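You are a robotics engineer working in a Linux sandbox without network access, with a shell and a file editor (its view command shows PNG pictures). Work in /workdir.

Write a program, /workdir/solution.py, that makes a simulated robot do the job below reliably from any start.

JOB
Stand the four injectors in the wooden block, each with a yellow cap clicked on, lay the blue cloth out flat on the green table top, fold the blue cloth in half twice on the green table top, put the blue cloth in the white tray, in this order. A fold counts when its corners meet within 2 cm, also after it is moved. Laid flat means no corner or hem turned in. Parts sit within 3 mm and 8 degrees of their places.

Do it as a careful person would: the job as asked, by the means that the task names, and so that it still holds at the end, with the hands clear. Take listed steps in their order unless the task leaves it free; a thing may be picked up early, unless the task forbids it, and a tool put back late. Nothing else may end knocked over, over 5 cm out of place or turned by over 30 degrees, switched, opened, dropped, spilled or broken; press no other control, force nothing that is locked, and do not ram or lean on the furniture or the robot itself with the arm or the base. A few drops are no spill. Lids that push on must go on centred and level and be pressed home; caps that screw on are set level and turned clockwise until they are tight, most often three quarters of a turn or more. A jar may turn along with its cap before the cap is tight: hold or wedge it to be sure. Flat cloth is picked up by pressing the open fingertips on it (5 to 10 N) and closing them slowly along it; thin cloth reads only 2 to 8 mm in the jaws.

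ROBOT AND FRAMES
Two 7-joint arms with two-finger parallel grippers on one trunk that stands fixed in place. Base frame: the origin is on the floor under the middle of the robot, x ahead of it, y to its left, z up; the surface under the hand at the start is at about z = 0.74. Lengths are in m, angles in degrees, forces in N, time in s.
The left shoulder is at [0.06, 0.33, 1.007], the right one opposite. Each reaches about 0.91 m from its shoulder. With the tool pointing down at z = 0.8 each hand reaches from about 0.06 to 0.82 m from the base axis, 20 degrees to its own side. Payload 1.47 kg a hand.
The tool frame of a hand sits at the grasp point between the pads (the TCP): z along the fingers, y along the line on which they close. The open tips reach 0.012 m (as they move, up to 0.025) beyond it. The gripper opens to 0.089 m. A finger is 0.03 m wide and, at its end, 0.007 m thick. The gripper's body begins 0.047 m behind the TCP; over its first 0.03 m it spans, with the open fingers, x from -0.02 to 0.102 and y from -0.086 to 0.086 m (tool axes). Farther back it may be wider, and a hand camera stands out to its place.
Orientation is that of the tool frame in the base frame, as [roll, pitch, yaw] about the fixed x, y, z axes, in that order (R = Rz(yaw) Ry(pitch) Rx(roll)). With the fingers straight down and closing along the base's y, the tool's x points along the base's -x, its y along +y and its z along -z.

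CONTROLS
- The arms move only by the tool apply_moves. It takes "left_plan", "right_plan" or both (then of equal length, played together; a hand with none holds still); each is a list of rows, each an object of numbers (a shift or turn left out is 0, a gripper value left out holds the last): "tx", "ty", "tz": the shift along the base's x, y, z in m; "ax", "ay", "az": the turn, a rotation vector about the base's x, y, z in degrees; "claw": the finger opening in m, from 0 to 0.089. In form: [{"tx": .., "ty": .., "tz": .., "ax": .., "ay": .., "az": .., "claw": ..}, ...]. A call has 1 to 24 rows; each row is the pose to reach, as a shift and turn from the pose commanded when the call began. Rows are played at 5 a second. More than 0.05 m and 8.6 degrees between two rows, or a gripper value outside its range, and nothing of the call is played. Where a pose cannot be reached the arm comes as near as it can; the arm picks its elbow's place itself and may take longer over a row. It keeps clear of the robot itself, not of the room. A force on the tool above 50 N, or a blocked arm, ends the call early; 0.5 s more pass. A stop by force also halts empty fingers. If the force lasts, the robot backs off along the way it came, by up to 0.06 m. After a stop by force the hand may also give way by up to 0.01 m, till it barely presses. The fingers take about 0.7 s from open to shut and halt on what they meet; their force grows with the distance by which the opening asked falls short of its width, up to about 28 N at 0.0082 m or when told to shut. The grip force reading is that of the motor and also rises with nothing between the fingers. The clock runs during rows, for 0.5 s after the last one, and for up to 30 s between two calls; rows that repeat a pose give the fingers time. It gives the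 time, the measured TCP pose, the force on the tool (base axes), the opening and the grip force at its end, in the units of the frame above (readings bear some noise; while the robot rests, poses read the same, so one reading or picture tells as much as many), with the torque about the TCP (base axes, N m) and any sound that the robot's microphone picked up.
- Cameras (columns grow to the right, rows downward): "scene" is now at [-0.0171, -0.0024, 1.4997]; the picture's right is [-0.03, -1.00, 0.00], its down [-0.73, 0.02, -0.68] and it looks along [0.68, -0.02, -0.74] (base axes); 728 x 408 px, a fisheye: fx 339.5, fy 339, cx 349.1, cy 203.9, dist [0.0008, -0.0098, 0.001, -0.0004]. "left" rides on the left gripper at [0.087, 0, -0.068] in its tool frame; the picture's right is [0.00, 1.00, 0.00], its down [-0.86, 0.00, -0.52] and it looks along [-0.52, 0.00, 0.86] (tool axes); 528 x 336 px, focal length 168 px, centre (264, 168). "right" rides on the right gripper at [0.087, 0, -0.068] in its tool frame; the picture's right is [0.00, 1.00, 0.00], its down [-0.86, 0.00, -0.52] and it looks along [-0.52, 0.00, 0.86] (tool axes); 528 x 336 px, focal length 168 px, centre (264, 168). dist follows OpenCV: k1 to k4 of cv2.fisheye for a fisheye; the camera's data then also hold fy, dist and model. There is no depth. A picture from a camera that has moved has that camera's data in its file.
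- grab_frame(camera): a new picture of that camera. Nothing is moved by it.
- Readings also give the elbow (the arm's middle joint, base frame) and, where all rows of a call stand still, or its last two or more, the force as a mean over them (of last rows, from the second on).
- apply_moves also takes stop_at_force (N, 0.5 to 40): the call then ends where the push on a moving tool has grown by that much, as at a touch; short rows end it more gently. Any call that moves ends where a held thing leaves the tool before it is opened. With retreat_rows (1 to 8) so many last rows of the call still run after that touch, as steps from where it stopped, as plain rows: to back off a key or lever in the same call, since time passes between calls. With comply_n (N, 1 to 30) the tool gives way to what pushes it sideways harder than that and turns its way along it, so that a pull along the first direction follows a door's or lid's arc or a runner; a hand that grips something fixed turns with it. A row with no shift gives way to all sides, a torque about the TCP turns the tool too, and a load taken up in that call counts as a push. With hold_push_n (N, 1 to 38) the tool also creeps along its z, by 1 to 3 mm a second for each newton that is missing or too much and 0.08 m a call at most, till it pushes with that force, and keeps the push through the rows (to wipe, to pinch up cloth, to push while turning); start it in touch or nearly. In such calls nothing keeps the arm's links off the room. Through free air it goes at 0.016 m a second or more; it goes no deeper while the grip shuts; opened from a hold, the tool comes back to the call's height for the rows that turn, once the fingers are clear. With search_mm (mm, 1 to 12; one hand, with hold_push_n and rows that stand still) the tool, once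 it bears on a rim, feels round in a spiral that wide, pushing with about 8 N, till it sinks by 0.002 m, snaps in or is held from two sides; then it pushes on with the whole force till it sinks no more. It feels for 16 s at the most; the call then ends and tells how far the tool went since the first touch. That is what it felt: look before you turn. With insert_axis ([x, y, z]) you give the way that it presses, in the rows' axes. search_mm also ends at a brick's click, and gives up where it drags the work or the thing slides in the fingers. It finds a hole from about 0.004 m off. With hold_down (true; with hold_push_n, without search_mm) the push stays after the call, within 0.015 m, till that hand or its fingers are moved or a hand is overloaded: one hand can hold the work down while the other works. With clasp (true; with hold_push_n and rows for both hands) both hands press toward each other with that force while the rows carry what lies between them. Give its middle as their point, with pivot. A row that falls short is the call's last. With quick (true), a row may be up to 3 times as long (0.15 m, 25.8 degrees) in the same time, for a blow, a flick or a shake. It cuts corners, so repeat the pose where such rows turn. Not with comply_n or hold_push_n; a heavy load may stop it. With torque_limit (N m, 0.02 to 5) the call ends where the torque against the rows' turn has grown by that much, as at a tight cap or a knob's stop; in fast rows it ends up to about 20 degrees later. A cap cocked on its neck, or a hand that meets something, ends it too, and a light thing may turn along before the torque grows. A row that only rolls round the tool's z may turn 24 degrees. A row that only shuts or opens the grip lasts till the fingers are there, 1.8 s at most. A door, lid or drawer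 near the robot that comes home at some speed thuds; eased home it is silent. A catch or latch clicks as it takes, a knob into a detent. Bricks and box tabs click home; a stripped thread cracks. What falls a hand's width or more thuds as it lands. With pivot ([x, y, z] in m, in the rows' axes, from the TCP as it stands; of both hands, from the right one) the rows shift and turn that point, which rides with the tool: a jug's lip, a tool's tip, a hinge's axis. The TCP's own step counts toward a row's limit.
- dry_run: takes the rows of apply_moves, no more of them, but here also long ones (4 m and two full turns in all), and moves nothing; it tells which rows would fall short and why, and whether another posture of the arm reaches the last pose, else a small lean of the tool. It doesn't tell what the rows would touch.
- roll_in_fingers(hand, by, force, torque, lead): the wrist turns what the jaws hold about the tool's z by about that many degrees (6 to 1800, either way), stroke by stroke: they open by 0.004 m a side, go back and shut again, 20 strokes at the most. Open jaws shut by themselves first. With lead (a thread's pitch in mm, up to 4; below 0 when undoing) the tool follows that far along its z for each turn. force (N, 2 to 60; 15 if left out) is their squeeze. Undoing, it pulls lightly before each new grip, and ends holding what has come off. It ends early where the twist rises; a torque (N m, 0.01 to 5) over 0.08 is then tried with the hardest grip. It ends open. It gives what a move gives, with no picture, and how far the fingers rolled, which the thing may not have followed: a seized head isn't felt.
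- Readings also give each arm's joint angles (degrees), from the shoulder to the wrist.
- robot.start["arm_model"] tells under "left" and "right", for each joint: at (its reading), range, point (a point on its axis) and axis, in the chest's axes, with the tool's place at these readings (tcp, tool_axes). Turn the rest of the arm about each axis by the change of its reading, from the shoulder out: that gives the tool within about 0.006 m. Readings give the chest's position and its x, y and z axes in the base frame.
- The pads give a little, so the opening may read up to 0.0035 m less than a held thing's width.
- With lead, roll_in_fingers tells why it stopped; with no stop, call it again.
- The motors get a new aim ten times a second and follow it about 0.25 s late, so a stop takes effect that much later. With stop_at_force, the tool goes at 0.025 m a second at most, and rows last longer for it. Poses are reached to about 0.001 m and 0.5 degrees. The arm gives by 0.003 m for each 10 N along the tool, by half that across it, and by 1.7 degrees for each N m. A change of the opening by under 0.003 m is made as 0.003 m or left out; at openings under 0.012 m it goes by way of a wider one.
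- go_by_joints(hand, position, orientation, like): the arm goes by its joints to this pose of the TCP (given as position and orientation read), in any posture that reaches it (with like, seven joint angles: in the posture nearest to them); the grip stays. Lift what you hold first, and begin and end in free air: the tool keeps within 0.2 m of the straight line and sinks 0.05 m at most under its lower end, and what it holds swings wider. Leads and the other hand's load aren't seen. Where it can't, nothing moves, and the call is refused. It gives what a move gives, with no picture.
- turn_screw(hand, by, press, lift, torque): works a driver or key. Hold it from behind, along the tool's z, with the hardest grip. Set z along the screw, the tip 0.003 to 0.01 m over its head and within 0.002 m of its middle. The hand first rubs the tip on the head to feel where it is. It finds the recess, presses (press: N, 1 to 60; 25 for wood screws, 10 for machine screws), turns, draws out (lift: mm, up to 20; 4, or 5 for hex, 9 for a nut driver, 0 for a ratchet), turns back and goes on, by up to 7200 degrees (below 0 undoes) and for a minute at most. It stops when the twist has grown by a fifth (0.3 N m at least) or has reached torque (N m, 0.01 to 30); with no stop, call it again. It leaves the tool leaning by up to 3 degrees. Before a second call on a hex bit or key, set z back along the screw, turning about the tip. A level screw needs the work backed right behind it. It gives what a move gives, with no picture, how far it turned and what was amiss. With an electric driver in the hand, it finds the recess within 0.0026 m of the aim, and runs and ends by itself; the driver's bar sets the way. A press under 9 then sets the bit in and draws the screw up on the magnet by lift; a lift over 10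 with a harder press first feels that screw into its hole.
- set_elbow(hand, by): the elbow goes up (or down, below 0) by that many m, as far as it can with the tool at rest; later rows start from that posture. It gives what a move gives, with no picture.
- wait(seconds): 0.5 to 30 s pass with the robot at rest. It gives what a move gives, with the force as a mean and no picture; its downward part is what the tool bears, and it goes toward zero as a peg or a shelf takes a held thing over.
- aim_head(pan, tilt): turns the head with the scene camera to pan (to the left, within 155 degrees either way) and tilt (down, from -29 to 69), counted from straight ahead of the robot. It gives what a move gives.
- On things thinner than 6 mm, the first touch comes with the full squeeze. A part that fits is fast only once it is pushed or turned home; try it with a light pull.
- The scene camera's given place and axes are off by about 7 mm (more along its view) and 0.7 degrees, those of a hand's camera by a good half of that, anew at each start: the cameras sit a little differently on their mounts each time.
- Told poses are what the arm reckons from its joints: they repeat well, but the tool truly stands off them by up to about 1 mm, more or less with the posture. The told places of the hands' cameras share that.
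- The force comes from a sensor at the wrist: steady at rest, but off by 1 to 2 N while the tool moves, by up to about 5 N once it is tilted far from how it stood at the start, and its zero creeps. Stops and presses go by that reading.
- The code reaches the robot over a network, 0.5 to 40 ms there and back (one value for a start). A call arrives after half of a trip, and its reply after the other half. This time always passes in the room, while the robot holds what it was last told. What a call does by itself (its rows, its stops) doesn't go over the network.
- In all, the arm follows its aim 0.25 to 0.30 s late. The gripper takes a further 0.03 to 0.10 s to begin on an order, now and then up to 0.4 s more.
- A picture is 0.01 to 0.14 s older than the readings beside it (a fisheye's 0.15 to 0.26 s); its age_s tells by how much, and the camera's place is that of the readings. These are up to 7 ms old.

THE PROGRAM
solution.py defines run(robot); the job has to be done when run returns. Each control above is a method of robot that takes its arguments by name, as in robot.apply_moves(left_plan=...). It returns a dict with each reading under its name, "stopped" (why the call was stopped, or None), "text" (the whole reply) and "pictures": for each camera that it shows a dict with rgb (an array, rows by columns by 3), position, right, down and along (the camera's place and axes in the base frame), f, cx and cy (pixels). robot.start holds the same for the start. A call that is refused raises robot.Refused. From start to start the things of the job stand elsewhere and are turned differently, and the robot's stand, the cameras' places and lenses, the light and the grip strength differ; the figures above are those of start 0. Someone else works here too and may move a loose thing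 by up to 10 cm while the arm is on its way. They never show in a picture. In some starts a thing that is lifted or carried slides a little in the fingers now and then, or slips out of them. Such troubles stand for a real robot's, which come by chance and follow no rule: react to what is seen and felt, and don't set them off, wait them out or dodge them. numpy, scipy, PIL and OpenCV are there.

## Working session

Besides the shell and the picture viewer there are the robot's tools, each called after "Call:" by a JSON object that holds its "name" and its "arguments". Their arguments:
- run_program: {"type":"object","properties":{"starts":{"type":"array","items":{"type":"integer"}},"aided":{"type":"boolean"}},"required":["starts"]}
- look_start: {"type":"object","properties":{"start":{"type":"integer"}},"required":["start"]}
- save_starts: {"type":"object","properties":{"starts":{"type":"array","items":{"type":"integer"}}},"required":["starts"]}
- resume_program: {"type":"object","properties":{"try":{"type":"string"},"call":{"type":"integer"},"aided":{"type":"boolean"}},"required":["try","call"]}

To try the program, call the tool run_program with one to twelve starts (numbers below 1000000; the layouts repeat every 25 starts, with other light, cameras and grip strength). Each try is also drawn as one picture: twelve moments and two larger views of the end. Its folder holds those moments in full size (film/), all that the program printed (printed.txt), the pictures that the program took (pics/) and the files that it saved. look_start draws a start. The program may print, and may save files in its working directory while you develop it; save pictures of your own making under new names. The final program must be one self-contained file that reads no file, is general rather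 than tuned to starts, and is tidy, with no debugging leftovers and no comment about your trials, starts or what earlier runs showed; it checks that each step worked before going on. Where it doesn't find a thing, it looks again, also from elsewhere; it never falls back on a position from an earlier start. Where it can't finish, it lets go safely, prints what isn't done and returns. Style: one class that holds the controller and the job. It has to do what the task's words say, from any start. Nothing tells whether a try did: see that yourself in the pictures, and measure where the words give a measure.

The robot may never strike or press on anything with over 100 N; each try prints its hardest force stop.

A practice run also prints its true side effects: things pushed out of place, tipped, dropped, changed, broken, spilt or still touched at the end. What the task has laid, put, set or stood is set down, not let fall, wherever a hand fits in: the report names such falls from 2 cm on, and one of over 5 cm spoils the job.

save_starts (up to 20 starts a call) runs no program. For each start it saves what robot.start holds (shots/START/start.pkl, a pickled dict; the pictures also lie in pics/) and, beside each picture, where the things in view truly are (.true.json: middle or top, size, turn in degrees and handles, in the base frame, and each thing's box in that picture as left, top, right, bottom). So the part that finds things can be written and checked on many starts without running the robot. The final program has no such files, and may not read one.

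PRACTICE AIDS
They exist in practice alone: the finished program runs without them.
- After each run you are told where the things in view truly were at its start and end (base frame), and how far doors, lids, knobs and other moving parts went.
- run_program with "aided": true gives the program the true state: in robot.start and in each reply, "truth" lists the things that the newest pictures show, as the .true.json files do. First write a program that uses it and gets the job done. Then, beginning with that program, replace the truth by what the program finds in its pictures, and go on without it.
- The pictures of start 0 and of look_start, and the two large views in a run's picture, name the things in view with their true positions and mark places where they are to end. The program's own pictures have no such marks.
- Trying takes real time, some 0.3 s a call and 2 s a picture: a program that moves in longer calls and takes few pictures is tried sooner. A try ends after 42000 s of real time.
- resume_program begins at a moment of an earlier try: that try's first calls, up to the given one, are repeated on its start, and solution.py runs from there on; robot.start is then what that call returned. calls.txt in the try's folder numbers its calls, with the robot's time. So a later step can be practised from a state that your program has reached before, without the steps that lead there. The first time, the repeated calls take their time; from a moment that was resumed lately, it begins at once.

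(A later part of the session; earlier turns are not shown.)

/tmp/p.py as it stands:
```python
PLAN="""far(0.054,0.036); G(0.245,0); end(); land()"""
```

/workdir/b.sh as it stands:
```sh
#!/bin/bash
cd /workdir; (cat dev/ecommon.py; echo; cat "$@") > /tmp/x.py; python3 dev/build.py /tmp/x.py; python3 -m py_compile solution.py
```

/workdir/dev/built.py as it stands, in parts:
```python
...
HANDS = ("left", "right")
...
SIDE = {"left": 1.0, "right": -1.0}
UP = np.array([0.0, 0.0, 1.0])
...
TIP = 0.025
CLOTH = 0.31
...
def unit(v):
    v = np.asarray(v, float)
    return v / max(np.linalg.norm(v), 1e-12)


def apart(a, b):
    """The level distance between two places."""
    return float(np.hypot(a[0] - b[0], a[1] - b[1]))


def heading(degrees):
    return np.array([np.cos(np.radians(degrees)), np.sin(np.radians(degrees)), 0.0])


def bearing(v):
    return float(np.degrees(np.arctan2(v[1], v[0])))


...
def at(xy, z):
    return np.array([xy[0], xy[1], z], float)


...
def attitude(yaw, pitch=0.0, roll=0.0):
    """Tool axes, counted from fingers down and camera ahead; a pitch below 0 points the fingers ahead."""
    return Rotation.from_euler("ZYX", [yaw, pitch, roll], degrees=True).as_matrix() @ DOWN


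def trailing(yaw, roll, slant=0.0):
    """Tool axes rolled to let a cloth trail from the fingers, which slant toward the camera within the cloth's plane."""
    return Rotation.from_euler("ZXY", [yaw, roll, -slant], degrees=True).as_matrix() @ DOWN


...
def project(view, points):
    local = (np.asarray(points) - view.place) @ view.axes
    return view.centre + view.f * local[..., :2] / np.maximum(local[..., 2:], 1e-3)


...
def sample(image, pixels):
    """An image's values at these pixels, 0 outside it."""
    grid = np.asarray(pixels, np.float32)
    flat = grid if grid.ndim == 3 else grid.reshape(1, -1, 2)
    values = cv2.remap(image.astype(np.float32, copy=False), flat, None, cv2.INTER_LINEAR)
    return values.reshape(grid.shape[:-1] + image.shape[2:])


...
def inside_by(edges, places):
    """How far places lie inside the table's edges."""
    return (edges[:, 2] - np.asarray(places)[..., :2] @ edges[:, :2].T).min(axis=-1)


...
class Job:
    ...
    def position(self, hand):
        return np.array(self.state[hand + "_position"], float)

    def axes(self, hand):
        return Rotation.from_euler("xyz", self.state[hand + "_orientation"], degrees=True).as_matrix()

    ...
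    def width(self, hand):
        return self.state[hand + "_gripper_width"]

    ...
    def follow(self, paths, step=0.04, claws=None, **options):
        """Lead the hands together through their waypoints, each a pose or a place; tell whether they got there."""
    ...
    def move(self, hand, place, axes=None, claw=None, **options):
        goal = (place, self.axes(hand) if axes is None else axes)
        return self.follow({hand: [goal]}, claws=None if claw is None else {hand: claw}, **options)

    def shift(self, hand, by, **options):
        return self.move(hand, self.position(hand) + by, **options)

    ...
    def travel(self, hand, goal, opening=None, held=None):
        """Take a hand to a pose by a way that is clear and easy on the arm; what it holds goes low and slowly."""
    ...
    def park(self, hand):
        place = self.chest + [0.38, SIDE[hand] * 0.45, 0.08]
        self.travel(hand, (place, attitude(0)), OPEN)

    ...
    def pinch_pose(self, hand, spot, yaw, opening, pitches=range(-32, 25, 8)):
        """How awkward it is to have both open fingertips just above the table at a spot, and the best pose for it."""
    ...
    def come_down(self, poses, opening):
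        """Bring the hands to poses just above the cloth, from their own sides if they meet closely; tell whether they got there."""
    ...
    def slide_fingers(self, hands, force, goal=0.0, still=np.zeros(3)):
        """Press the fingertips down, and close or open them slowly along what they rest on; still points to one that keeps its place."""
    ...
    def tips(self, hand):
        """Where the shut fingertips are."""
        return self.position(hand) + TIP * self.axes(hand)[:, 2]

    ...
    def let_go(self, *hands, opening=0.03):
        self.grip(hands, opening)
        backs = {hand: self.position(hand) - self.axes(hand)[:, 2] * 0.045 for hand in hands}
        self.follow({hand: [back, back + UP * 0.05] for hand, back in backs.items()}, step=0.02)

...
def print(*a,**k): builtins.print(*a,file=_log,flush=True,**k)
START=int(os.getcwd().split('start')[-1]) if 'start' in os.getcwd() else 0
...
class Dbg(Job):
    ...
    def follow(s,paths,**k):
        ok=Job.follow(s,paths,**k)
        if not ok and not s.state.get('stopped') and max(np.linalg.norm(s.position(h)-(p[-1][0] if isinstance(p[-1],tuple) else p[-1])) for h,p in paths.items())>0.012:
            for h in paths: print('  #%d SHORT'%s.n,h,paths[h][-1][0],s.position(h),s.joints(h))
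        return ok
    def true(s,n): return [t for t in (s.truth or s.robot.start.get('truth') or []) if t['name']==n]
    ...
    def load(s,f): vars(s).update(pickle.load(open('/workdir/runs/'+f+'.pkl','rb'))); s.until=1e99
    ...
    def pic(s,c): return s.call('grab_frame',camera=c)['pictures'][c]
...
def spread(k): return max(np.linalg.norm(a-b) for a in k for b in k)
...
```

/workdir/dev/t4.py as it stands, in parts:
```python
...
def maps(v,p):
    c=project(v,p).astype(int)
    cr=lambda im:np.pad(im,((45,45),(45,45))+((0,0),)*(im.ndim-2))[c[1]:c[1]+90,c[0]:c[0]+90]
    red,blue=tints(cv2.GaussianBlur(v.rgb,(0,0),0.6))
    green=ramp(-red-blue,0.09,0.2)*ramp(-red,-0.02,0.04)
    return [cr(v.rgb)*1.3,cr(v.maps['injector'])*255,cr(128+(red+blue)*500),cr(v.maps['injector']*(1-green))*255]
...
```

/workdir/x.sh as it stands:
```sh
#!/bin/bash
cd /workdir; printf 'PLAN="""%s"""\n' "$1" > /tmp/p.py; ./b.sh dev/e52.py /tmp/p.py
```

```bash
cd /workdir; python3 - <<'E'
import glob,re,numpy as np
R=[]
for r in (109,110,115,138,143,147):
  for d in sorted(glob.glob('runs/%d*'%r)):
    L=[l.strip() for l in open(d+'/log.txt') if ' CLOTH 0' in l or 'tray spare' in l or ' pinch ' in l]
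    for i,l in enumerate(L[:-3]):
        if l.startswith('tray spare -') and ' pinch ' in L[i+1] and L[i+3].startswith('tray'):
            a,b=L[i-1].split(),L[i+2].split()
            if len(a)>6 and len(b)>6: R.append((float(L[i+1].split()[-1][:-2])*1000,'h%.0f %s>%s sp%.0f %s'%(float(a[5])*1000-740,a[6],b[6],float(L[i+3].split()[2])*1000,d[5:].replace('_start',':'))))
print('; '.join('w%.1f %s'%r for r in sorted(R)))
E
sed -n '/^def trailing/,/^def /p;/^def attitude/,/^def /p;/^def gripper_points/,/^def /p' dev/0*.py | grep -v '^$' | uniq | head -40; sed -n '/def leaning/,/def [a-z]*(/p' dev/10_motion.py
```

```text
w5.2 h15 S29>S7 sp22 110:225; w5.6 h26 S24>S27 sp25 143:306; w6.0 h14 S11>S19 sp23 143:307; w6.3 h14 S9>S9 sp27 109:200; w6.4 h20 S16>S13 sp22 109:202; w6.5 h14 S15>S18 sp23 110:237; w6.5 h14 S15>S19 sp24 115:257; w6.5 h29 S19>S21 sp24 147:303; w6.7 h13 S15>S14 sp28 109:206; w6.7 h22 S17>S12 sp20 109:204; w6.7 h24 S14>S23 sp22 143:309; w6.8 h13 S14>S14 sp17 115:256; w6.8 h14 S11>S13 sp25 110:231; w6.8 h15 S10>S8 sp28 147:307; w7.0 h15 S13>S8 sp26 147:312; w7.0 h19 S21>S16 sp30 147:311; w7.2 h14 S16>S12 sp24 138:256; w7.2 h15 S12>S10 sp26 143:308; w7.2 h23 S18>S17 sp24 143:310; w7.3 h19 S19>S11 sp24 138:262; w7.7 h15 S18>S12 sp27 109:214; w8.1 h21 S17>S24 sp21 143:302; w8.3 h13 S9>S6 sp23 110:239; w8.3 h18 S17>S18 sp16 115:263; w8.4 h14 S10>S18 sp28 143:303; w8.9 h14 S12>S19 sp28 110:232; w9.2 h14 S12>S24 sp5 110:233; w9.2 h20 S39>S38 sp21 147:306; w9.4 h16 S11>S17 sp19 115:252; w9.4 h31 S44>S37 sp19 147:252; w9.6 h14 S11>S18 sp25 110:235; w9.6 h14 S9>S7 sp32 143:304; w10.1 h15 S7>S49 sp3 138:257; w10.2 h15 S13>S9 sp17 147:300; w10.7 h17 S12>S19 sp20 147:314; w10.8 h13 S13>S16 sp27 109:203; w10.8 h16 S31>S13 sp15 115:250; w11.2 h30 S22>S22 sp23 147:251;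 w11.3 h20 S12>S37 sp12 109:208; w11.6 h15 S24>S24 sp18 109:213; w11.6 h18 S16>S43 sp3 147:308
def attitude(yaw, pitch=0.0, roll=0.0):
    """Tool axes, counted from fingers down and camera ahead; a pitch below 0 points the fingers ahead."""
    return Rotation.from_euler("ZYX", [yaw, pitch, roll], degrees=True).as_matrix() @ DOWN
def trailing(yaw, roll, slant=0.0):
    """Tool axes rolled to let a cloth trail from the fingers, which slant toward the camera within the cloth's plane."""
    return Rotation.from_euler("ZXY", [yaw, roll, -slant], degrees=True).as_matrix() @ DOWN
def tip_reach(opening):
def gripper_points(opening):
    """Points on the fingers, body, camera and wrist of a hand, in tool axes."""
    profile = [(0, 7, 15), (4, 7, 15), (8, 7, 15), (13, 12, 15), (21, 12, 15), (29, 12, 15), (38, 13, 15),
               (45, 17, 14), (52, 26, 10), (58, 35, 9), (65, 45, 9), (80, 38, 9)]
    fingers = [(part * wide, side * (opening / 2 + out), tip_reach(opening) - back)
               for back, thick, wide in np.array(profile) / 1000 for side in (1, -1) for out in (0, thick)
               for part in (-1, -0.5, 0, 0.5, 1)]
    ring = np.array([heading(angle) for angle in range(0, 360, 18)])
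    square = ring / np.abs(ring).max(axis=1, keepdims=True)
    return np.vstack([fingers, lattice(np.linspace(-0.024, 0.026, 5), np.linspace(-0.051, 0.051, 9), [-0.047]),
                      *[square * [wide, 0.052, 0] - UP * back for wide, back in ((0.029, 0.065), (0.032, 0.085), (0.037, 0.12))],
                      *[ring * wide - UP * back for wide, back in ((0.05, 0.16), (0.05, 0.21), (0.065, 0.26), (0.065, 0.31))],
                      lattice([-0.06, -0.045], [-0.02, 0, 0.02], [-0.072, -0.093, -0.115]),
                      lattice([0.068, 0.083, 0.098], np.linspace(-0.022, 0.022, 4), [-0.058, -0.09]),
                      lattice([0.112], [-0.022, 0, 0.022], [-0.08])])
def obstacles(scene, *left_out):
def attitude_costs(axes, azimuth):
    """A first guess at how awkward tool axes are: tilted, rolled or twisted far from the arm's direction."""
    tilt = np.degrees(np.arccos(np.clip(-axes[..., 2, 2], -1, 1)))
    ahead = axes[..., 0] + np.cross(axes[..., 1], -UP)
    twist = np.abs(wrap(np.degrees(np.arctan2(ahead[..., 1], ahead[..., 0])) - azimuth))
    cost = 0.5 * (tilt / 45) ** 2 + 1.5 * np.abs(axes[..., 2, 1]) + twist / 900 + np.maximum(twist - 115, 0) / 60
    return np.where((tilt < 63) & (twist < 165), cost, np.inf)
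# ---------------------------------------------------------------------- the cloth's outline
def find_cloth(views, scene):
    def leaning(self, hand, place, axes, beyond=0.0, elbow=58):
        """The pose with the TCP, or a point beyond it, at a place, leaning out or in only as much as the reach demands."""
        across = heading(self.azimuth(hand, place) - 90)
        for lean in range(0, 76, 4) if apart(place, self.chest + self.models[hand].point[0]) > 0.4 else range(0, -62, -4):
            turned = spin(across * np.radians(lean)) @ axes
            if within_reach(self.posture(hand, place - beyond * turned[:, 2], turned), elbow):
                break
        return place - beyond * turned[:, 2], turned

    # ------------------------------------------------------------------ moving

    @staticmethod
    def steps(start, end, step, turn):
```

```bash
cd /workdir; python3 - <<'E'
import pickle,glob
s=pickle.load(open(sorted(glob.glob('shots/*/start.pkl'))[0],'rb'))
for h in ('left','right'):
    m=s['arm_model'][h]; print(h,[(j['at'],j['range']) for j in m['joints']] if 'joints' in m else m.keys())
E
sed -n '/^def strain/,/^def /p;/^def within_reach/,/^def /p' dev/0*.py | grep -v '^$' | uniq | head -14;  sed -n '/def posture/,/def leaning/p' dev/10_motion.py
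```

```text
left dict_keys(['at', 'range', 'point', 'axis', 'slides', 'tcp', 'tool_axes'])
right dict_keys(['at', 'range', 'point', 'axis', 'slides', 'tcp', 'tool_axes'])
def strain(joints):
    """0 for a posture at ease, 1 and more near a joint's end, full stretch or the straight wrist."""
    if joints is None:
        return np.inf
    return max(0.0, (-joints[1] - 30) / 35, (joints[3] - 130) / 30, (75 - joints[3]) / 35,
               (abs(joints[4]) - 60) / 60, (50 - joints[5]) / 30, (joints[5] - 125) / 30,
               (abs(joints[6]) - 125) / 40)
def within_reach(joints, elbow=58):
    return joints is not None and elbow < joints[3] < 164
# ---------------------------------------------------------------------- pictures
@lru_cache(maxsize=None)
def gripper_mask():
    def posture(self, hand, place, axes, near=None):
        """The joint angles of the plain elbow-up posture for a pose, or None; near is a posture to go on from."""
        if near is None:
            swing = self.azimuth(hand, place - 0.2 * axes[:, 2])
            twist = wrap(bearing(axes[:, 0] + np.cross(axes[:, 1], -UP)) - swing)
            joints = np.array([-SIDE[hand] * swing, 0.0, 0.0, 110.0, 0.0, 70.0, SIDE[hand] * twist])
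        else:
            joints = np.array(near, float)
        moving = [0, 1, 3, 4, 5, 6]
        for _ in range(30):
            reached, turned, jacobian, _ = arm_chain(self.models[hand], joints)
            miss = np.r_[place - self.chest - reached, cv2.Rodrigues(axes @ turned.T)[0][:, 0]]
            if np.abs(miss).max() < 0.001:
                if near is None:
                    joints[6] = wrap(joints[6])
                return joints
            part = jacobian[:, moving]
            change = np.degrees(np.linalg.solve(part.T @ part + 1e-4 * np.eye(6), part.T @ miss))
            joints[moving] += change * min(1.0, 20.0 / np.abs(change).max())
        return None

    def path_strain(self, hand, poses):
        """The worst strain of the arm along a path of poses."""
        joints, worst = None, 0.0
        for place, axes in self.between(poses, 0.06, 20.0):
            joints = self.posture(hand, place, axes, joints)
            if joints is not None and place is poses[0][0] and apart(place, self.position(hand)) < 0.002:
                joints[6] = self.joints(hand)[6] + wrap(joints[6] - self.joints(hand)[6])
            worst = max(worst, strain(joints))
            if worst > 2:
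                break
        return worst

    def leaning(self, hand, place, axes, beyond=0.0, elbow=58):
```

```bash
cd /workdir; python3 - <<'E'
import pickle,glob
s=pickle.load(open(sorted(glob.glob('shots/*/start.pkl'))[0],'rb'))
for h in ('left','right'): print(h,s['arm_model'][h]['range'])
E
sed -n '/def follow/,/def grip/p' dev/10_motion.py | head -120
```

```text
left [[-175.0, 175.0], [-116.0, 118.0], [-175.0, 175.0], [-3.0, 181.0], [-175.0, 175.0], [-95.0, 178.0], [-175.0, 175.0]]
right [[-175.0, 175.0], [-116.0, 118.0], [-175.0, 175.0], [-3.0, 181.0], [-175.0, 175.0], [-95.0, 178.0], [-175.0, 175.0]]
    def follow(self, paths, step=0.04, claws=None, **options):
        """Lead the hands together through their waypoints, each a pose or a place; tell whether they got there."""
        while True:
            ends, tracks = {hand: self.pose(hand) for hand in paths}, {hand: [] for hand in paths}
            for points in zip(*paths.values()):
                starts = ends
                ends = {hand: (np.asarray(point[0], float), point[1]) if isinstance(point, tuple)
                        else (np.asarray(point, float), starts[hand][1]) for hand, point in zip(paths, points)}
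                count = max(self.steps(starts[hand], ends[hand], step, 7.5) for hand in paths)
                for hand in paths:
                    tracks[hand] += self.leg(starts[hand], ends[hand], count)
            plans = {}
            for hand, track in tracks.items():
                place, axes = self.pose(hand)
                rows = [dict(zip(("tx", "ty", "tz", "ax", "ay", "az"), map(float, np.r_[
                    goal - place, Rotation.from_matrix(turned @ axes.T).as_rotvec(degrees=True)]))) for goal, turned in track[:22]]
                if claws and hand in claws:
                    rows = [dict(row, claw=float(claws[hand])) for row in rows]
                plans[hand + "_plan"] = rows + rows[-1:] * (2 if len(track) <= 22 else 0)
            if self.call("apply_moves", **plans, **options)["stopped"]:
                return False
            missed = max(np.linalg.norm(self.position(hand) - track[:22][-1][0]) for hand, track in tracks.items())
            paths = {hand: track[22:] for hand, track in tracks.items()}
            if missed > 0.04 or not any(paths.values()):
                return missed < 0.005

    def move(self, hand, place, axes=None, claw=None, **options):
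        goal = (place, self.axes(hand) if axes is None else axes)
        return self.follow({hand: [goal]}, claws=None if claw is None else {hand: claw}, **options)

    def shift(self, hand, by, **options):
        return self.move(hand, self.position(hand) + by, **options)

    def grip(self, hands, opening):
```

```bash
cd /workdir; python3 - <<'E'
import glob,cv2,numpy as np,re
ims=[]
for s in (251,255,306,314,308,307):
    d='/workdir/runs/150_start%d'%s
    L=[l for l in open(d+'/log.txt') if l.startswith('>#')]; ns=[int(l.split()[0][2:]) for l in L]; print(s,L[0].split()[2:6],L[2].split()[2:6])
    g=[int(l.split()[0]) for l in open(d+'/calls.txt') if l.split()[-1]=='grab_frame']
    fs=sorted(glob.glob(d+'/pics/*.png'),key=lambda f:int(f.split('/')[-1].split('_')[0]))[3:]; g=g[-len(fs):]
    for n in (ns[0],ns[-1]):
        i=cv2.imread(fs[g.index(n)])[0:290]; i=np.clip((i.astype(float)-30)*1.6,0,255).astype(np.uint8); i=cv2.resize(i,None,fx=.62,fy=.62,interpolation=cv2.INTER_AREA); cv2.putText(i,str(s),(2,12),0,0.4,(0,255,255),1); ims.append(i)
cv2.imwrite('/workdir/pics/m.png',np.vstack([np.hstack(ims[k:k+4]) for k in range(0,12,4)]))
E
```

```text
251 ['(-63,156,12)', '(-68,158,1)', '(-67,-158,1)', '(-67,-155,8)'] ['(-52,147,12)', '(-57,150,1)', '(-44,-155,1)', '(-44,-152,8)']
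255 ['(-67,158,3)', '(-66,159,1)', '(-67,-159,1)', '(-66,-155,3)'] ['(-48,153,3)', '(-47,154,1)', '(-44,-159,1)', '(-43,-155,3)']
306 ['(-69,157,5)', '(-70,158,3)', '(-61,-160,2)', '(-63,-155,5)'] ['(-49,148,5)', '(-49,148,4)', '(-27,-153,2)', '(-28,-149,5)']
314 ['(-67,158,5)', '(-68,159,4)', '(-68,-158,1)', '(-67,-155,3)'] ['(-48,148,5)', '(-49,150,4)', '(-36,-144,1)', '(-35,-141,3)']
308 ['(-68,157,4)', '(-70,158,1)', '(-70,-160,1)', '(-70,-155,8)'] ['(-38,155,4)', '(-40,157,1)', '(-47,-157,1)', '(-48,-152,8)']
307 ['(-67,158,3)', '(-68,160,1)', '(-69,-158,2)', '(-69,-158,4)'] ['(-44,152,3)', '(-45,154,1)', '(-45,-159,2)', '(-45,-158,4)']
```

View /workdir/pics/m.png

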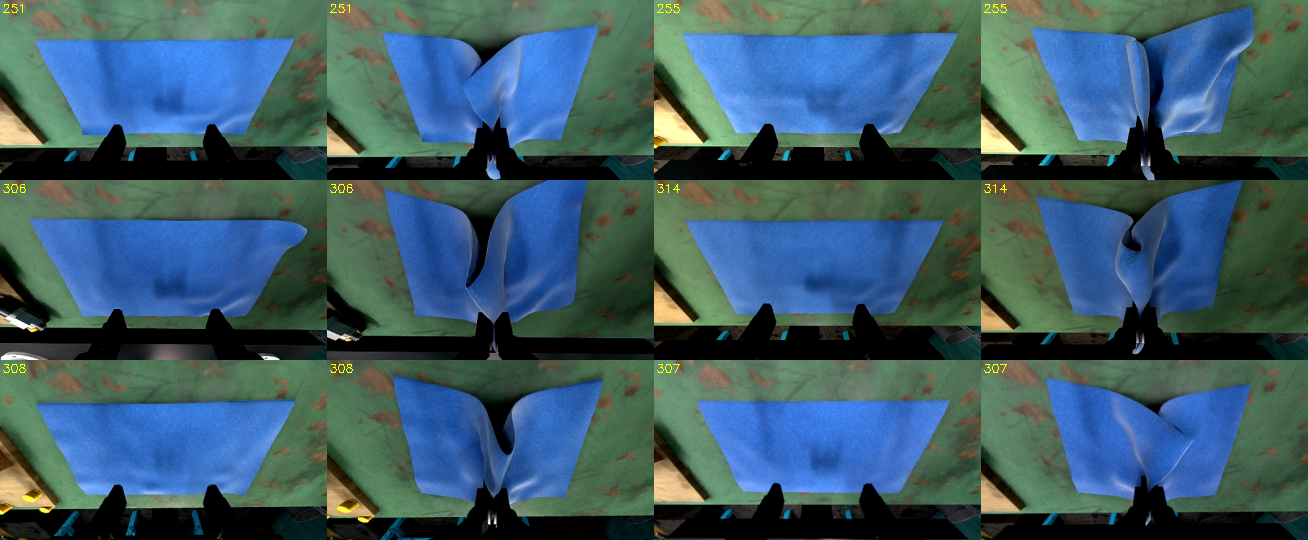

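```bash
cd /workdir; cp dev/15_folding.py dev/keep_15_ctx20a.txt; cp dev/keep_15_ctx19.txt dev/15_folding.py
cat > dev/e56.py <<'E'
FROM=eval(open('/workdir/q.txt').read())
class E(Dbg):
    def measure_strip(self, hand, spot, across):
        view, line = self.view(hand), np.linspace(0.07, 0.19, 240)[:, None] * across
        starts = at(spot, self.scene.table + 0.003) + np.linspace(-0.008, 0.008, 5)[:, None, None] * np.cross(across, UP)
        left, right = (0.07 + 0.12 * (sample(view.maps["cloth"], project(view, starts + line * side)) > 0.5).mean() for side in (1, -1))
        return spot + across * (left - right) / 2, left + right
def run(robot):
  try:
    j=E(robot); j.load('%s_start%d/st%d'%(FROM[START][0],START,FROM[START][1])); j.scene.views=[]
    across=unit(at(j.axes('left')[:,1]*np.sign(j.axes('left')[1,1]),0)); ahead=np.cross(across,UP); u=j.outline@ahead; m=at(j.tips('left'),.74)
    far=float(np.interp(j.spot[0],(0.39,0.6),(26,8)))
    S=Record(spots={'left':m+ahead*(u.min()+0.027-m@ahead),'right':m+ahead*(u.max()-0.024-m@ahead)},pitch={'right':far,'left':far-40},L={},order=None)
    def K(tag,pic=True):
        if pic: j.pic('left')
        t=j.true('blue cloth'); k=np.array(t[0]['own_corners']); ref=at(j.tips('left'),.74)
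        if S.order is None: o=np.argsort(-k[:,1]); S.order=[*sorted(o[:2],key=lambda i:-k[i,2]),*sorted(o[2:],key=lambda i:k[i,2])]
        print('> %-5s'%(tag),*['(%d,%d,%d)'%tuple(((p-ref)*1000).round()) for p in k[S.order]],'w%.1f %.1f'%(j.width('left')*1000,j.width('right')*1000),'R',((j.tips('right')-j.tips('left'))*1000).round(),'top%.0f'%(t[0]['top_z']*1000-740))
    def M(hands=HANDS[::-1]):
        for h in hands:
            off=ahead*SIDE[h]*0.015; p,S.L[h]=j.measure_strip(h,S.spots[h]+off,across); print('> M',h,'%.1f L%.0f'%((p-off-S.spots[h])@across*1000,S.L[h]*1000)); S.spots[h]=p-off
        K('meas',False)
    def P(h,op,above):
        p,a=j.pinch_pose(h,S.spots[h]+across*0.0007,bearing(across)-90,op,[S.pitch[h]])[1]; return p+UP*above,a
    def Z(ops,above=0.0):
        if not j.follow({h:[P(h,op,above)] for h,op in ops.items()},step=0.012,claws=ops): print('> Z short',*[((j.position(h)-P(h,op,above)[0])*1000).round() for h,op in ops.items()])
    B=lambda op:dict.fromkeys(HANDS,op)
    def come(op): print('> come',j.come_down({h:P(h,op,0.05) for h in HANDS},op))
    def pair(points,step=0.022):
        poses={h:[] for h in HANDS}
        for p,turn,roll in points:
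            for h in HANDS:
                a=trailing(turn,roll,-S.pitch[h]); poses[h].append((p-heading(turn)*SIDE[h]*S.half-TIP*a[:,2],a))
        if not j.follow(poses,step=step): print('> pair short',*[((j.position(h)-poses[h][-1][0])*1000).round() for h in HANDS])
    def up():
        j.follow({h:[j.position(h)+UP*0.03] for h in HANDS},step=0.01); K('up'); S.half=apart(*map(j.tips,HANDS))/2
    def land(roll=-22):
        mid=(j.tips('left')+j.tips('right'))/2; end=j.spot+[0.005,0,0]; brink=-inside_by(j.scene.edges,end)
        pair([(at(mid,0.74+0.175),bearing(ahead),0),(at(mid,0.74+0.175),-90,0)]); K('hang'); j.pic('scene')
        pair([(end+[x,0,z],-90,r) for x,z,r in ((brink-0.03,0.175,roll),(brink-0.03,0.09,roll),(-0.1,0.06,roll),(-0.04,0.025,roll),(0,0.011,roll))])
        j.pic('scene'); j.let_go(*HANDS,opening=0.024); j.pic('left'); k=np.array(j.true('blue cloth')[0]['own_corners'])[S.order]
        print('> land S%.0f'%(spread(k)*1000),*['(%d,%d,%d)'%tuple(np.round((p-at(k[0],.74))*1000)) for p in k],'top%.0f'%(j.true('blue cloth')[0]['top_z']*1000-740))
    exec(PLAN,dict(globals(),**locals()))
  except Exception:
    import traceback; print('>',traceback.format_exc())
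E
sed 's/e52/e56/' x.sh > w.sh; chmod +x w.sh; cat > all.sh <<'E'
#!/bin/bash
# all.sh scale cols RUN: all pictures of a short run
python3 - "$@" <<'PY'
import sys,glob,cv2,numpy as np
sc=float(sys.argv[1]); cols=int(sys.argv[2]); ims=[]
for f in sorted(glob.glob('/workdir/runs/%s*/pics/*.png'%sys.argv[3]))[3:]:
    i=cv2.imread(f); i=i[100:380,150:590] if 'scene' in f else i; ims.append(cv2.resize(i,(int(528*sc),int(336*sc)),interpolation=cv2.INTER_AREA))
if len(sys.argv)>4: ims=[ims[int(k)] for k in sys.argv[4:]]
while len(ims)%cols: ims.append(ims[0]*0)
cv2.imwrite('/workdir/pics/m.png',np.vstack([np.hstack(ims[k:k+cols]) for k in range(0,len(ims),cols)]))
PY
E
chmod +x all.sh; ./w.sh "come(0.054); M(); Z({h:0.054-(0.318-S.L[h]) for h in HANDS}); j.slide_fingers(HANDS,9); up(); land()"
```

```text
(no output)
```

Call:
{"name": "resume_program", "arguments": {"try": "115_start262", "call": 247, "aided": true}}

```text
start 262: the program ran to its end; ended at 568 s after 21 calls; force stops 0; side effects: none; picture: runs/151_start262/film.png
truly, at the start (base frame, m): tested injector middle [0.52, 0.394, 0.802], turned -90.0 degrees; tested injector middle [0.481, 0.395, 0.764], turned -161.0 degrees; tested injector middle [0.461, 0.345, 0.764], turned 0.0 degrees; tested injector middle [0.479, 0.264, 0.781], turned -53.0 degrees; yellow dust cap middle [0.346, 0.268, 0.759], turned -115.0 degrees; yellow dust cap middle [0.331, 0.433, 0.748], turned 0.0 degrees; yellow dust cap middle [0.31, 0.193, 0.747], turned -105.0 degrees; yellow dust cap middle [0.372, 0.409, 0.759], turned -101.0 degrees; blue cloth middle [0.447, -0.34, 0.76], its own corners [[0.555, -0.309, 0.747], [0.512, -0.403, 0.741], [0.356, -0.345, 0.741], [0.445, -0.255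, 0.748]], 24% lying open; green table top top [0.62, 0.14, 0.74], turned -90.0 degrees; cloth tray top [0.723, 0.309, 0.744], turned -86.0 degrees; carrying block middle [0.418, 0.325, 0.777], turned -91.0 degrees; injector board middle [0.43, 0.325, 0.77], turned -90.0 degrees; white tray middle [0.723, 0.309, 0.751], turned -86.0 degrees; orange t-shirt middle [0.413, 0.605, 0.783], its own corners (two of the hem, then the upper outer ends) [[0.294, 0.605, 0.749], [0.452, 0.621, 0.745], [0.314, 0.489, 0.756], [0.336, 0.686, 0.749]], the middle of its top edge [0.541, 0.534, 0.746], 14% lying open; laundry tray middle [0.42, 0.597, 0.762], turned -90.0 degrees
truly, at the end (base frame, m): tested injector middle [0.52, 0.394, 0.802], turned -90.0 degrees; tested injector middle [0.481, 0.395, 0.764], turned -161.0 degrees; tested injector middle [0.479, 0.264, 0.781], turned -53.0 degrees; yellow dust cap middle [0.31, 0.193, 0.747], turned -105.0 degrees; blue cloth middle [0.384, -0.004, 0.743], its own corners [[0.321, 0.073, 0.741], [0.307, 0.067, 0.741], [0.307, 0.069, 0.742], [0.313, 0.072, 0.749]], 27% lying open; green table top top [0.62, 0.14, 0.74], turned -90.0 degrees; cloth tray top [0.723, 0.309, 0.744], turned -86.0 degrees; carrying block middle [0.418, 0.325, 0.777], turned -91.0 degrees; injector board middle [0.43, 0.325, 0.77], turned -90.0 degrees; peg tin middle [0.745, -0.225, 0.755], turned 0.0 degrees; white tray middle [0.723, 0.309, 0.751], turned -86.0 degrees
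```

```bash
cd /workdir; cut -c1-170 runs/151*/log.txt; ./all.sh 0.55 4 151
```

```text
> come True
> M right -1.2 L312
> M left -2.0 L314
> meas  (-25,151,3) (-25,151,1) (-23,-156,1) (-24,-156,7) w54.1 54.1 R [108.  -1.   0.] top10
> up    (-38,121,3) (-37,121,1) (-26,-135,1) (-27,-133,6) w5.0 3.6 R [100.   0.  -2.] top48
> hang  (17,29,39) (11,27,29) (10,26,27) (-7,29,33) w5.0 3.6 R [ -0. -99.  -1.] top190
> land S15 (0,0,1) (-14,-6,1) (-14,-4,2) (-8,-1,9) top14
```

View /workdir/pics/m.png

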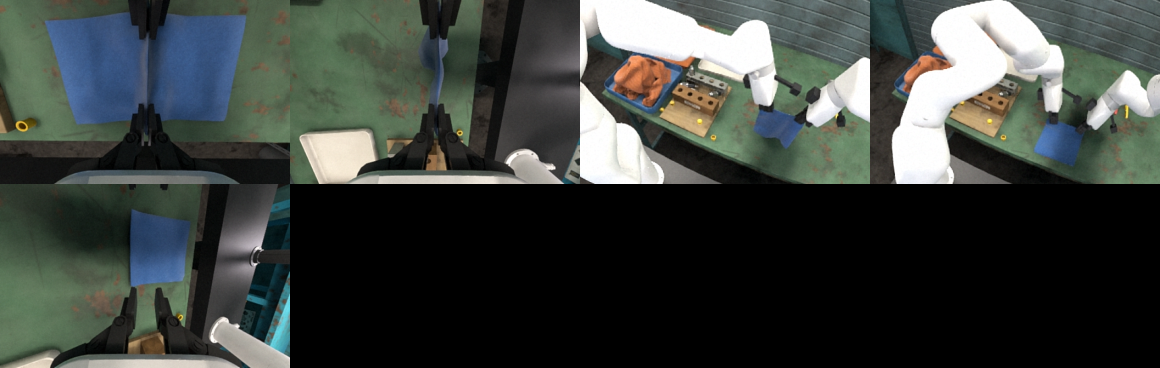

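Call:
{"name": "resume_program", "arguments": {"try": "115_start255", "call": 264, "aided": true}}

```text
start 255: the program ran to its end; ended at 613 s after 21 calls; force stops 0; side effects: none; picture: runs/152_start255/film.png
truly, at the start (base frame, m): tested injector middle [0.57, 0.344, 0.802], turned -90.0 degrees; tested injector middle [0.57, 0.298, 0.802], turned -90.0 degrees; tested injector middle [0.57, 0.252, 0.802], turned -90.0 degrees; tested injector middle [0.57, 0.206, 0.802], turned -90.0 degrees; yellow dust cap middle [0.357, 0.352, 0.759], turned 44.0 degrees; yellow dust cap middle [0.392, 0.323, 0.759], turned -179.0 degrees; yellow dust cap middle [0.358, 0.251, 0.759], turned -65.0 degrees; yellow dust cap middle [0.534, 0.341, 0.759], turned -178.0 degrees; blue cloth middle [0.464, -0.365, 0.757], its own corners [[0.593, -0.367, 0.741], [0.509, -0.436, 0.741], [0.407, -0.371, 0.741], [0.472, -0.239, 0.741]], 30% lying open; green table top top [0.67, 0.09, 0.74], turned -90.0 degrees; cloth tray top [0.754, 0.264, 0.744], turned -95.0 degrees; carrying block middle [0.472, 0.275, 0.777], turned -90.0 degrees; injector board middle [0.48, 0.275, 0.77], turned -90.0 degrees
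truly, at the end (base frame, m): tested injector middle [0.57, 0.344, 0.802], turned -90.0 degrees; tested injector middle [0.57, 0.298, 0.802], turned -90.0 degrees; tested injector middle [0.57, 0.252, 0.802], turned -90.0 degrees; tested injector middle [0.57, 0.206, 0.802], turned -90.0 degrees; blue cloth middle [0.439, -0.019, 0.754], its own corners [[0.402, 0.107, 0.741], [0.49, 0.058, 0.741], [0.443, -0.157, 0.741], [0.374, 0.075, 0.743]], 26% lying open; green table top top [0.67, 0.09, 0.74], turned -90.0 degrees; cloth tray top [0.754, 0.264, 0.744], turned -95.0 degrees; red peg middle [0.685, -0.255, 0.746], turned -4.0 degrees; carrying block middle [0.472, 0.275, 0.777], turned -90.0 degrees; injector board middle [0.48, 0.275, 0.77], turned -90.0 degrees; peg tin middle [0.795, -0.275, 0.755], turned 0.0 degrees; white tray middle [0.754, 0.264, 0.751], turned -95.0 degrees
```

```bash
cd /workdir; ./w.sh "come(0.085); M(); Z({h:0.085-(0.318-S.L[h]) for h in HANDS}); j.slide_fingers(HANDS,9); K('shut'); up(); land()"
```

```text
(no output)
```

Call:
{"name": "resume_program", "arguments": {"try": "115_start262", "call": 247, "aided": true}}

```text
start 262: the program ran to its end; ended at 568 s after 22 calls; force stops 0; side effects: none; picture: runs/153_start262/film.png
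truly, at the start (base frame, m): tested injector middle [0.52, 0.394, 0.802], turned -90.0 degrees; tested injector middle [0.481, 0.395, 0.764], turned -161.0 degrees; tested injector middle [0.461, 0.345, 0.764], turned 0.0 degrees; tested injector middle [0.479, 0.264, 0.781], turned -53.0 degrees; yellow dust cap middle [0.346, 0.268, 0.759], turned -115.0 degrees; yellow dust cap middle [0.331, 0.433, 0.748], turned 0.0 degrees; yellow dust cap middle [0.31, 0.193, 0.747], turned -105.0 degrees; yellow dust cap middle [0.372, 0.409, 0.759], turned -101.0 degrees; blue cloth middle [0.447, -0.34, 0.76], its own corners [[0.555, -0.309, 0.747], [0.512, -0.403, 0.741], [0.356, -0.345, 0.741], [0.445, -0.255, 0.748]], 24% lying open; green table top top [0.62, 0.14, 0.74], turned -90.0 degrees; cloth tray top [0.723, 0.309, 0.744], turned -86.0 degrees; carrying block middle [0.418, 0.325, 0.777], turned -91.0 degrees; injector board middle [0.43, 0.325, 0.77], turned -90.0 degrees; white tray middle [0.723, 0.309, 0.751], turned -86.0 degrees; orange t-shirt middle [0.413, 0.605, 0.783], its own corners (two of the hem, then the upper outer ends) [[0.294, 0.605, 0.749], [0.452, 0.621, 0.745], [0.314, 0.489, 0.756], [0.336, 0.686, 0.749]], the middle of its top edge [0.541, 0.534, 0.746], 14% lying open; laundry tray middle [0.42, 0.597, 0.762], turned -90.0 degrees
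truly, at the end (base frame, m): tested injector middle [0.481, 0.395, 0.764], turned -161.0 degrees; tested injector middle [0.479, 0.264, 0.781], turned -53.0 degrees; yellow dust cap middle [0.31, 0.193, 0.747], turned -105.0 degrees; blue cloth middle [0.399, -0.002, 0.745], its own corners [[0.342, 0.082, 0.741], [0.324, 0.069, 0.741], [0.324, 0.072, 0.742], [0.326, 0.074, 0.748]], 26% lying open; green table top top [0.62, 0.14, 0.74], turned -90.0 degrees; cloth tray top [0.723, 0.309, 0.744], turned -86.0 degrees; carrying block middle [0.418, 0.325, 0.777], turned -91.0 degrees; injector board middle [0.43, 0.325, 0.77], turned -90.0 degrees; peg tin middle [0.745, -0.225, 0.755], turned 0.0 degrees; white tray middle [0.723, 0.309, 0.751], turned -86.0 degrees
```

```bash
cd /workdir; cut -c1-170 runs/15[23]*/log.txt
```

```text
> come True
> M right -3.6 L316
> M left -3.2 L312
> meas  (-27,151,2) (-24,149,1) (-26,-161,1) (-25,-157,10) w53.6 54.0 R [109.  -0.  -2.] top10
> up    (-40,124,3) (-35,125,1) (-5,-159,1) (-16,-138,7) w2.9 1.6 R [102.  -2.  -1.] top45
  #13 STOP apply_moves stopped in row 18 (right hand): the held thing left the tool; the commanded pose is now the measured one
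> pair short [-8. -9. -0.] [ 8.  8. -0.]
> hang  (-11,68,43) (52,52,1) (-1,-157,1) (-33,31,36) w2.9 0.4 R [ 13. -85.   0.] top188
> land S267 (0,0,1) (88,-49,1) (41,-264,1) (-28,-32,3) top55
> come True
> M right -1.3 L312
> M left -1.9 L314
> meas  (-28,151,3) (-28,151,1) (-26,-156,1) (-27,-156,7) w84.8 84.8 R [102.  -0.   0.] top10
> shut  (-35,113,3) (-30,122,1) (-14,-126,1) (-15,-125,5) w5.6 5.0 R [101.   6.  -1.] top34
> up    (-39,105,1) (-30,117,1) (-23,-120,1) (-24,-118,5) w5.3 5.0 R [101.  -0.  -1.] top59
> hang  (15,41,60) (11,27,45) (9,26,45) (-9,32,48) w5.0 4.3 R [  -0. -100.    0.] top202
> land S22 (0,0,1) (-18,-13,1) (-18,-10,2) (-16,-8,8) top23
```

```bash
cd /workdir; python3 - <<'E'
import glob,cv2,numpy as np
ims=[]
for r,ks in ((152,(1,2,3)),(153,(1,3,4))):
    fs=sorted(glob.glob('runs/%d*/pics/*.png'%r)); print([f.split('/')[-1] for f in fs[:5]])
    ims.append(np.hstack([cv2.resize(cv2.imread(fs[k]),None,fx=.75,fy=.75,interpolation=cv2.INTER_AREA) for k in ks]))
cv2.imwrite('pics/m.png',np.vstack(ims))
E
```

```text
['308_left.png', '313_right.png', '315_left.png', '321_left.png', '323_left.png']
['290_left.png', '295_right.png', '297_left.png', '301_left.png', '303_left.png']
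```

View /workdir/pics/m.png

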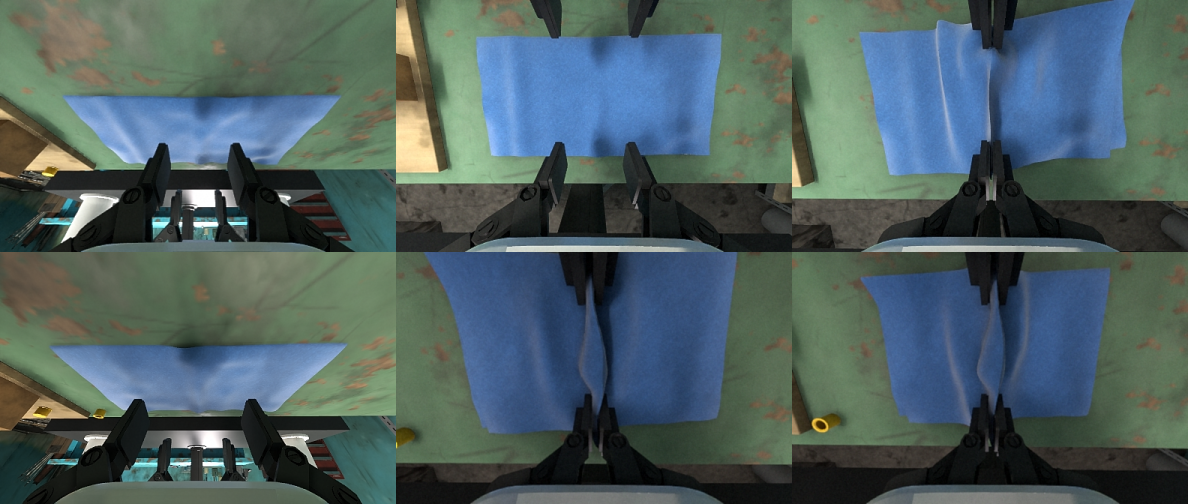

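```bash
cd /workdir; cat > /tmp/planx.txt <<'E'
j.park('left'); S.pitch={'right':0,'left':-25}; S.spots['right']=S.spots['right']+ahead*0.004; S.spots['left']=S.spots['left']+ahead*0.008
j.travel('right',P('right',0.054,0.06),0.054); M(['right']); Z({'right':0.054}); j.slide_fingers(['right'],9)
a=attitude(bearing(ahead),15); j.move('right',j.tips('right')+UP*0.03-TIP*a[:,2],a,step=0.01)
p,a=P('left',0.06,0.05); j.travel('left',(p+[0,0.12,0.03],a),0.06); Z({'left':0.06},0.05); M(['left'])
op=max(S.L['left']-0.264,0.036); Z({'left':op}); j.shift('right',-UP*0.018,step=0.01); j.slide_fingers(['left'],9); K('shut'); j.shift('left',UP*0.012); up(); land()
E
./w.sh "$(cat /tmp/planx.txt)"
```

```text
(no output)
```

Call:
{"name": "resume_program", "arguments": {"try": "115_start255", "call": 264, "aided": true}}

```text
start 255: the program ran to its end; ended at 627 s after 29 calls; force stops 0; side effects: none; picture: runs/154_start255/film.png
truly, at the start (base frame, m): tested injector middle [0.57, 0.344, 0.802], turned -90.0 degrees; tested injector middle [0.57, 0.298, 0.802], turned -90.0 degrees; tested injector middle [0.57, 0.252, 0.802], turned -90.0 degrees; tested injector middle [0.57, 0.206, 0.802], turned -90.0 degrees; yellow dust cap middle [0.357, 0.352, 0.759], turned 44.0 degrees; yellow dust cap middle [0.392, 0.323, 0.759], turned -179.0 degrees; yellow dust cap middle [0.358, 0.251, 0.759], turned -65.0 degrees; yellow dust cap middle [0.534, 0.341, 0.759], turned -178.0 degrees; blue cloth middle [0.464, -0.365, 0.757], its own corners [[0.593, -0.367, 0.741], [0.509, -0.436, 0.741], [0.407, -0.371, 0.741], [0.472, -0.239, 0.741]], 30% lying open; green table top top [0.67, 0.09, 0.74], turned -90.0 degrees; cloth tray top [0.754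, 0.264, 0.744], turned -95.0 degrees; carrying block middle [0.472, 0.275, 0.777], turned -90.0 degrees; injector board middle [0.48, 0.275, 0.77], turned -90.0 degrees
truly, at the end (base frame, m): tested injector middle [0.57, 0.344, 0.802], turned -90.0 degrees; tested injector middle [0.57, 0.298, 0.802], turned -90.0 degrees; tested injector middle [0.57, 0.252, 0.802], turned -90.0 degrees; tested injector middle [0.57, 0.206, 0.802], turned -90.0 degrees; yellow dust cap middle [0.392, 0.323, 0.759], turned -179.0 degrees; blue cloth middle [0.435, -0.031, 0.744], its own corners [[0.368, 0.05, 0.741], [0.36, 0.041, 0.741], [0.357, 0.042, 0.742], [0.361, 0.042, 0.751]], 26% lying open; green table top top [0.67, 0.09, 0.74], turned -90.0 degrees; cloth tray top [0.754, 0.264, 0.744], turned -95.0 degrees; red peg middle [0.685, -0.255, 0.746], turned -4.0 degrees; carrying block middle [0.472, 0.275, 0.777], turned -90.0 degrees; injector board middle [0.48, 0.275, 0.77], turned -90.0 degrees; yellow peg middle [0.685, -0.305, 0.746], turned 5.0 degrees; peg tin middle [0.795, -0.275, 0.755], turned 0.0 degrees; white tray middle [0.754, 0.264, 0.751], turned -95.0 degrees
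```

```bash
cd /workdir; cut -c1-170 runs/154*/log.txt; ./all.sh 0.6 4 154 0 1 2 -1
```

```text
> M right -3.5 L314
> meas  (-13,-346,2) (-10,-348,1) (-12,-658,1) (-11,-654,10) w88.8 54.0 R [ 126. -497. -256.] top10
> M left -4.5 L303
> meas  (-13,150,2) (-11,148,1) (-10,-161,1) (-10,-157,10) w59.5 3.6 R [105.  -4. -34.] top49
> shut  (-38,135,2) (-35,134,1) (-29,-140,1) (-29,-133,8) w4.0 3.6 R [101.   2.  -1.] top31
> up    (-40,128,2) (-37,127,1) (-35,-132,1) (-35,-125,9) w4.0 3.6 R [101.  -0.  -7.] top61
> hang  (11,45,35) (-1,34,28) (-4,36,25) (-21,37,35) w4.0 3.6 R [   0. -103.   -2.] top191
> land S15 (0,0,1) (-8,-9,1) (-11,-8,2) (-7,-8,11) top16
```

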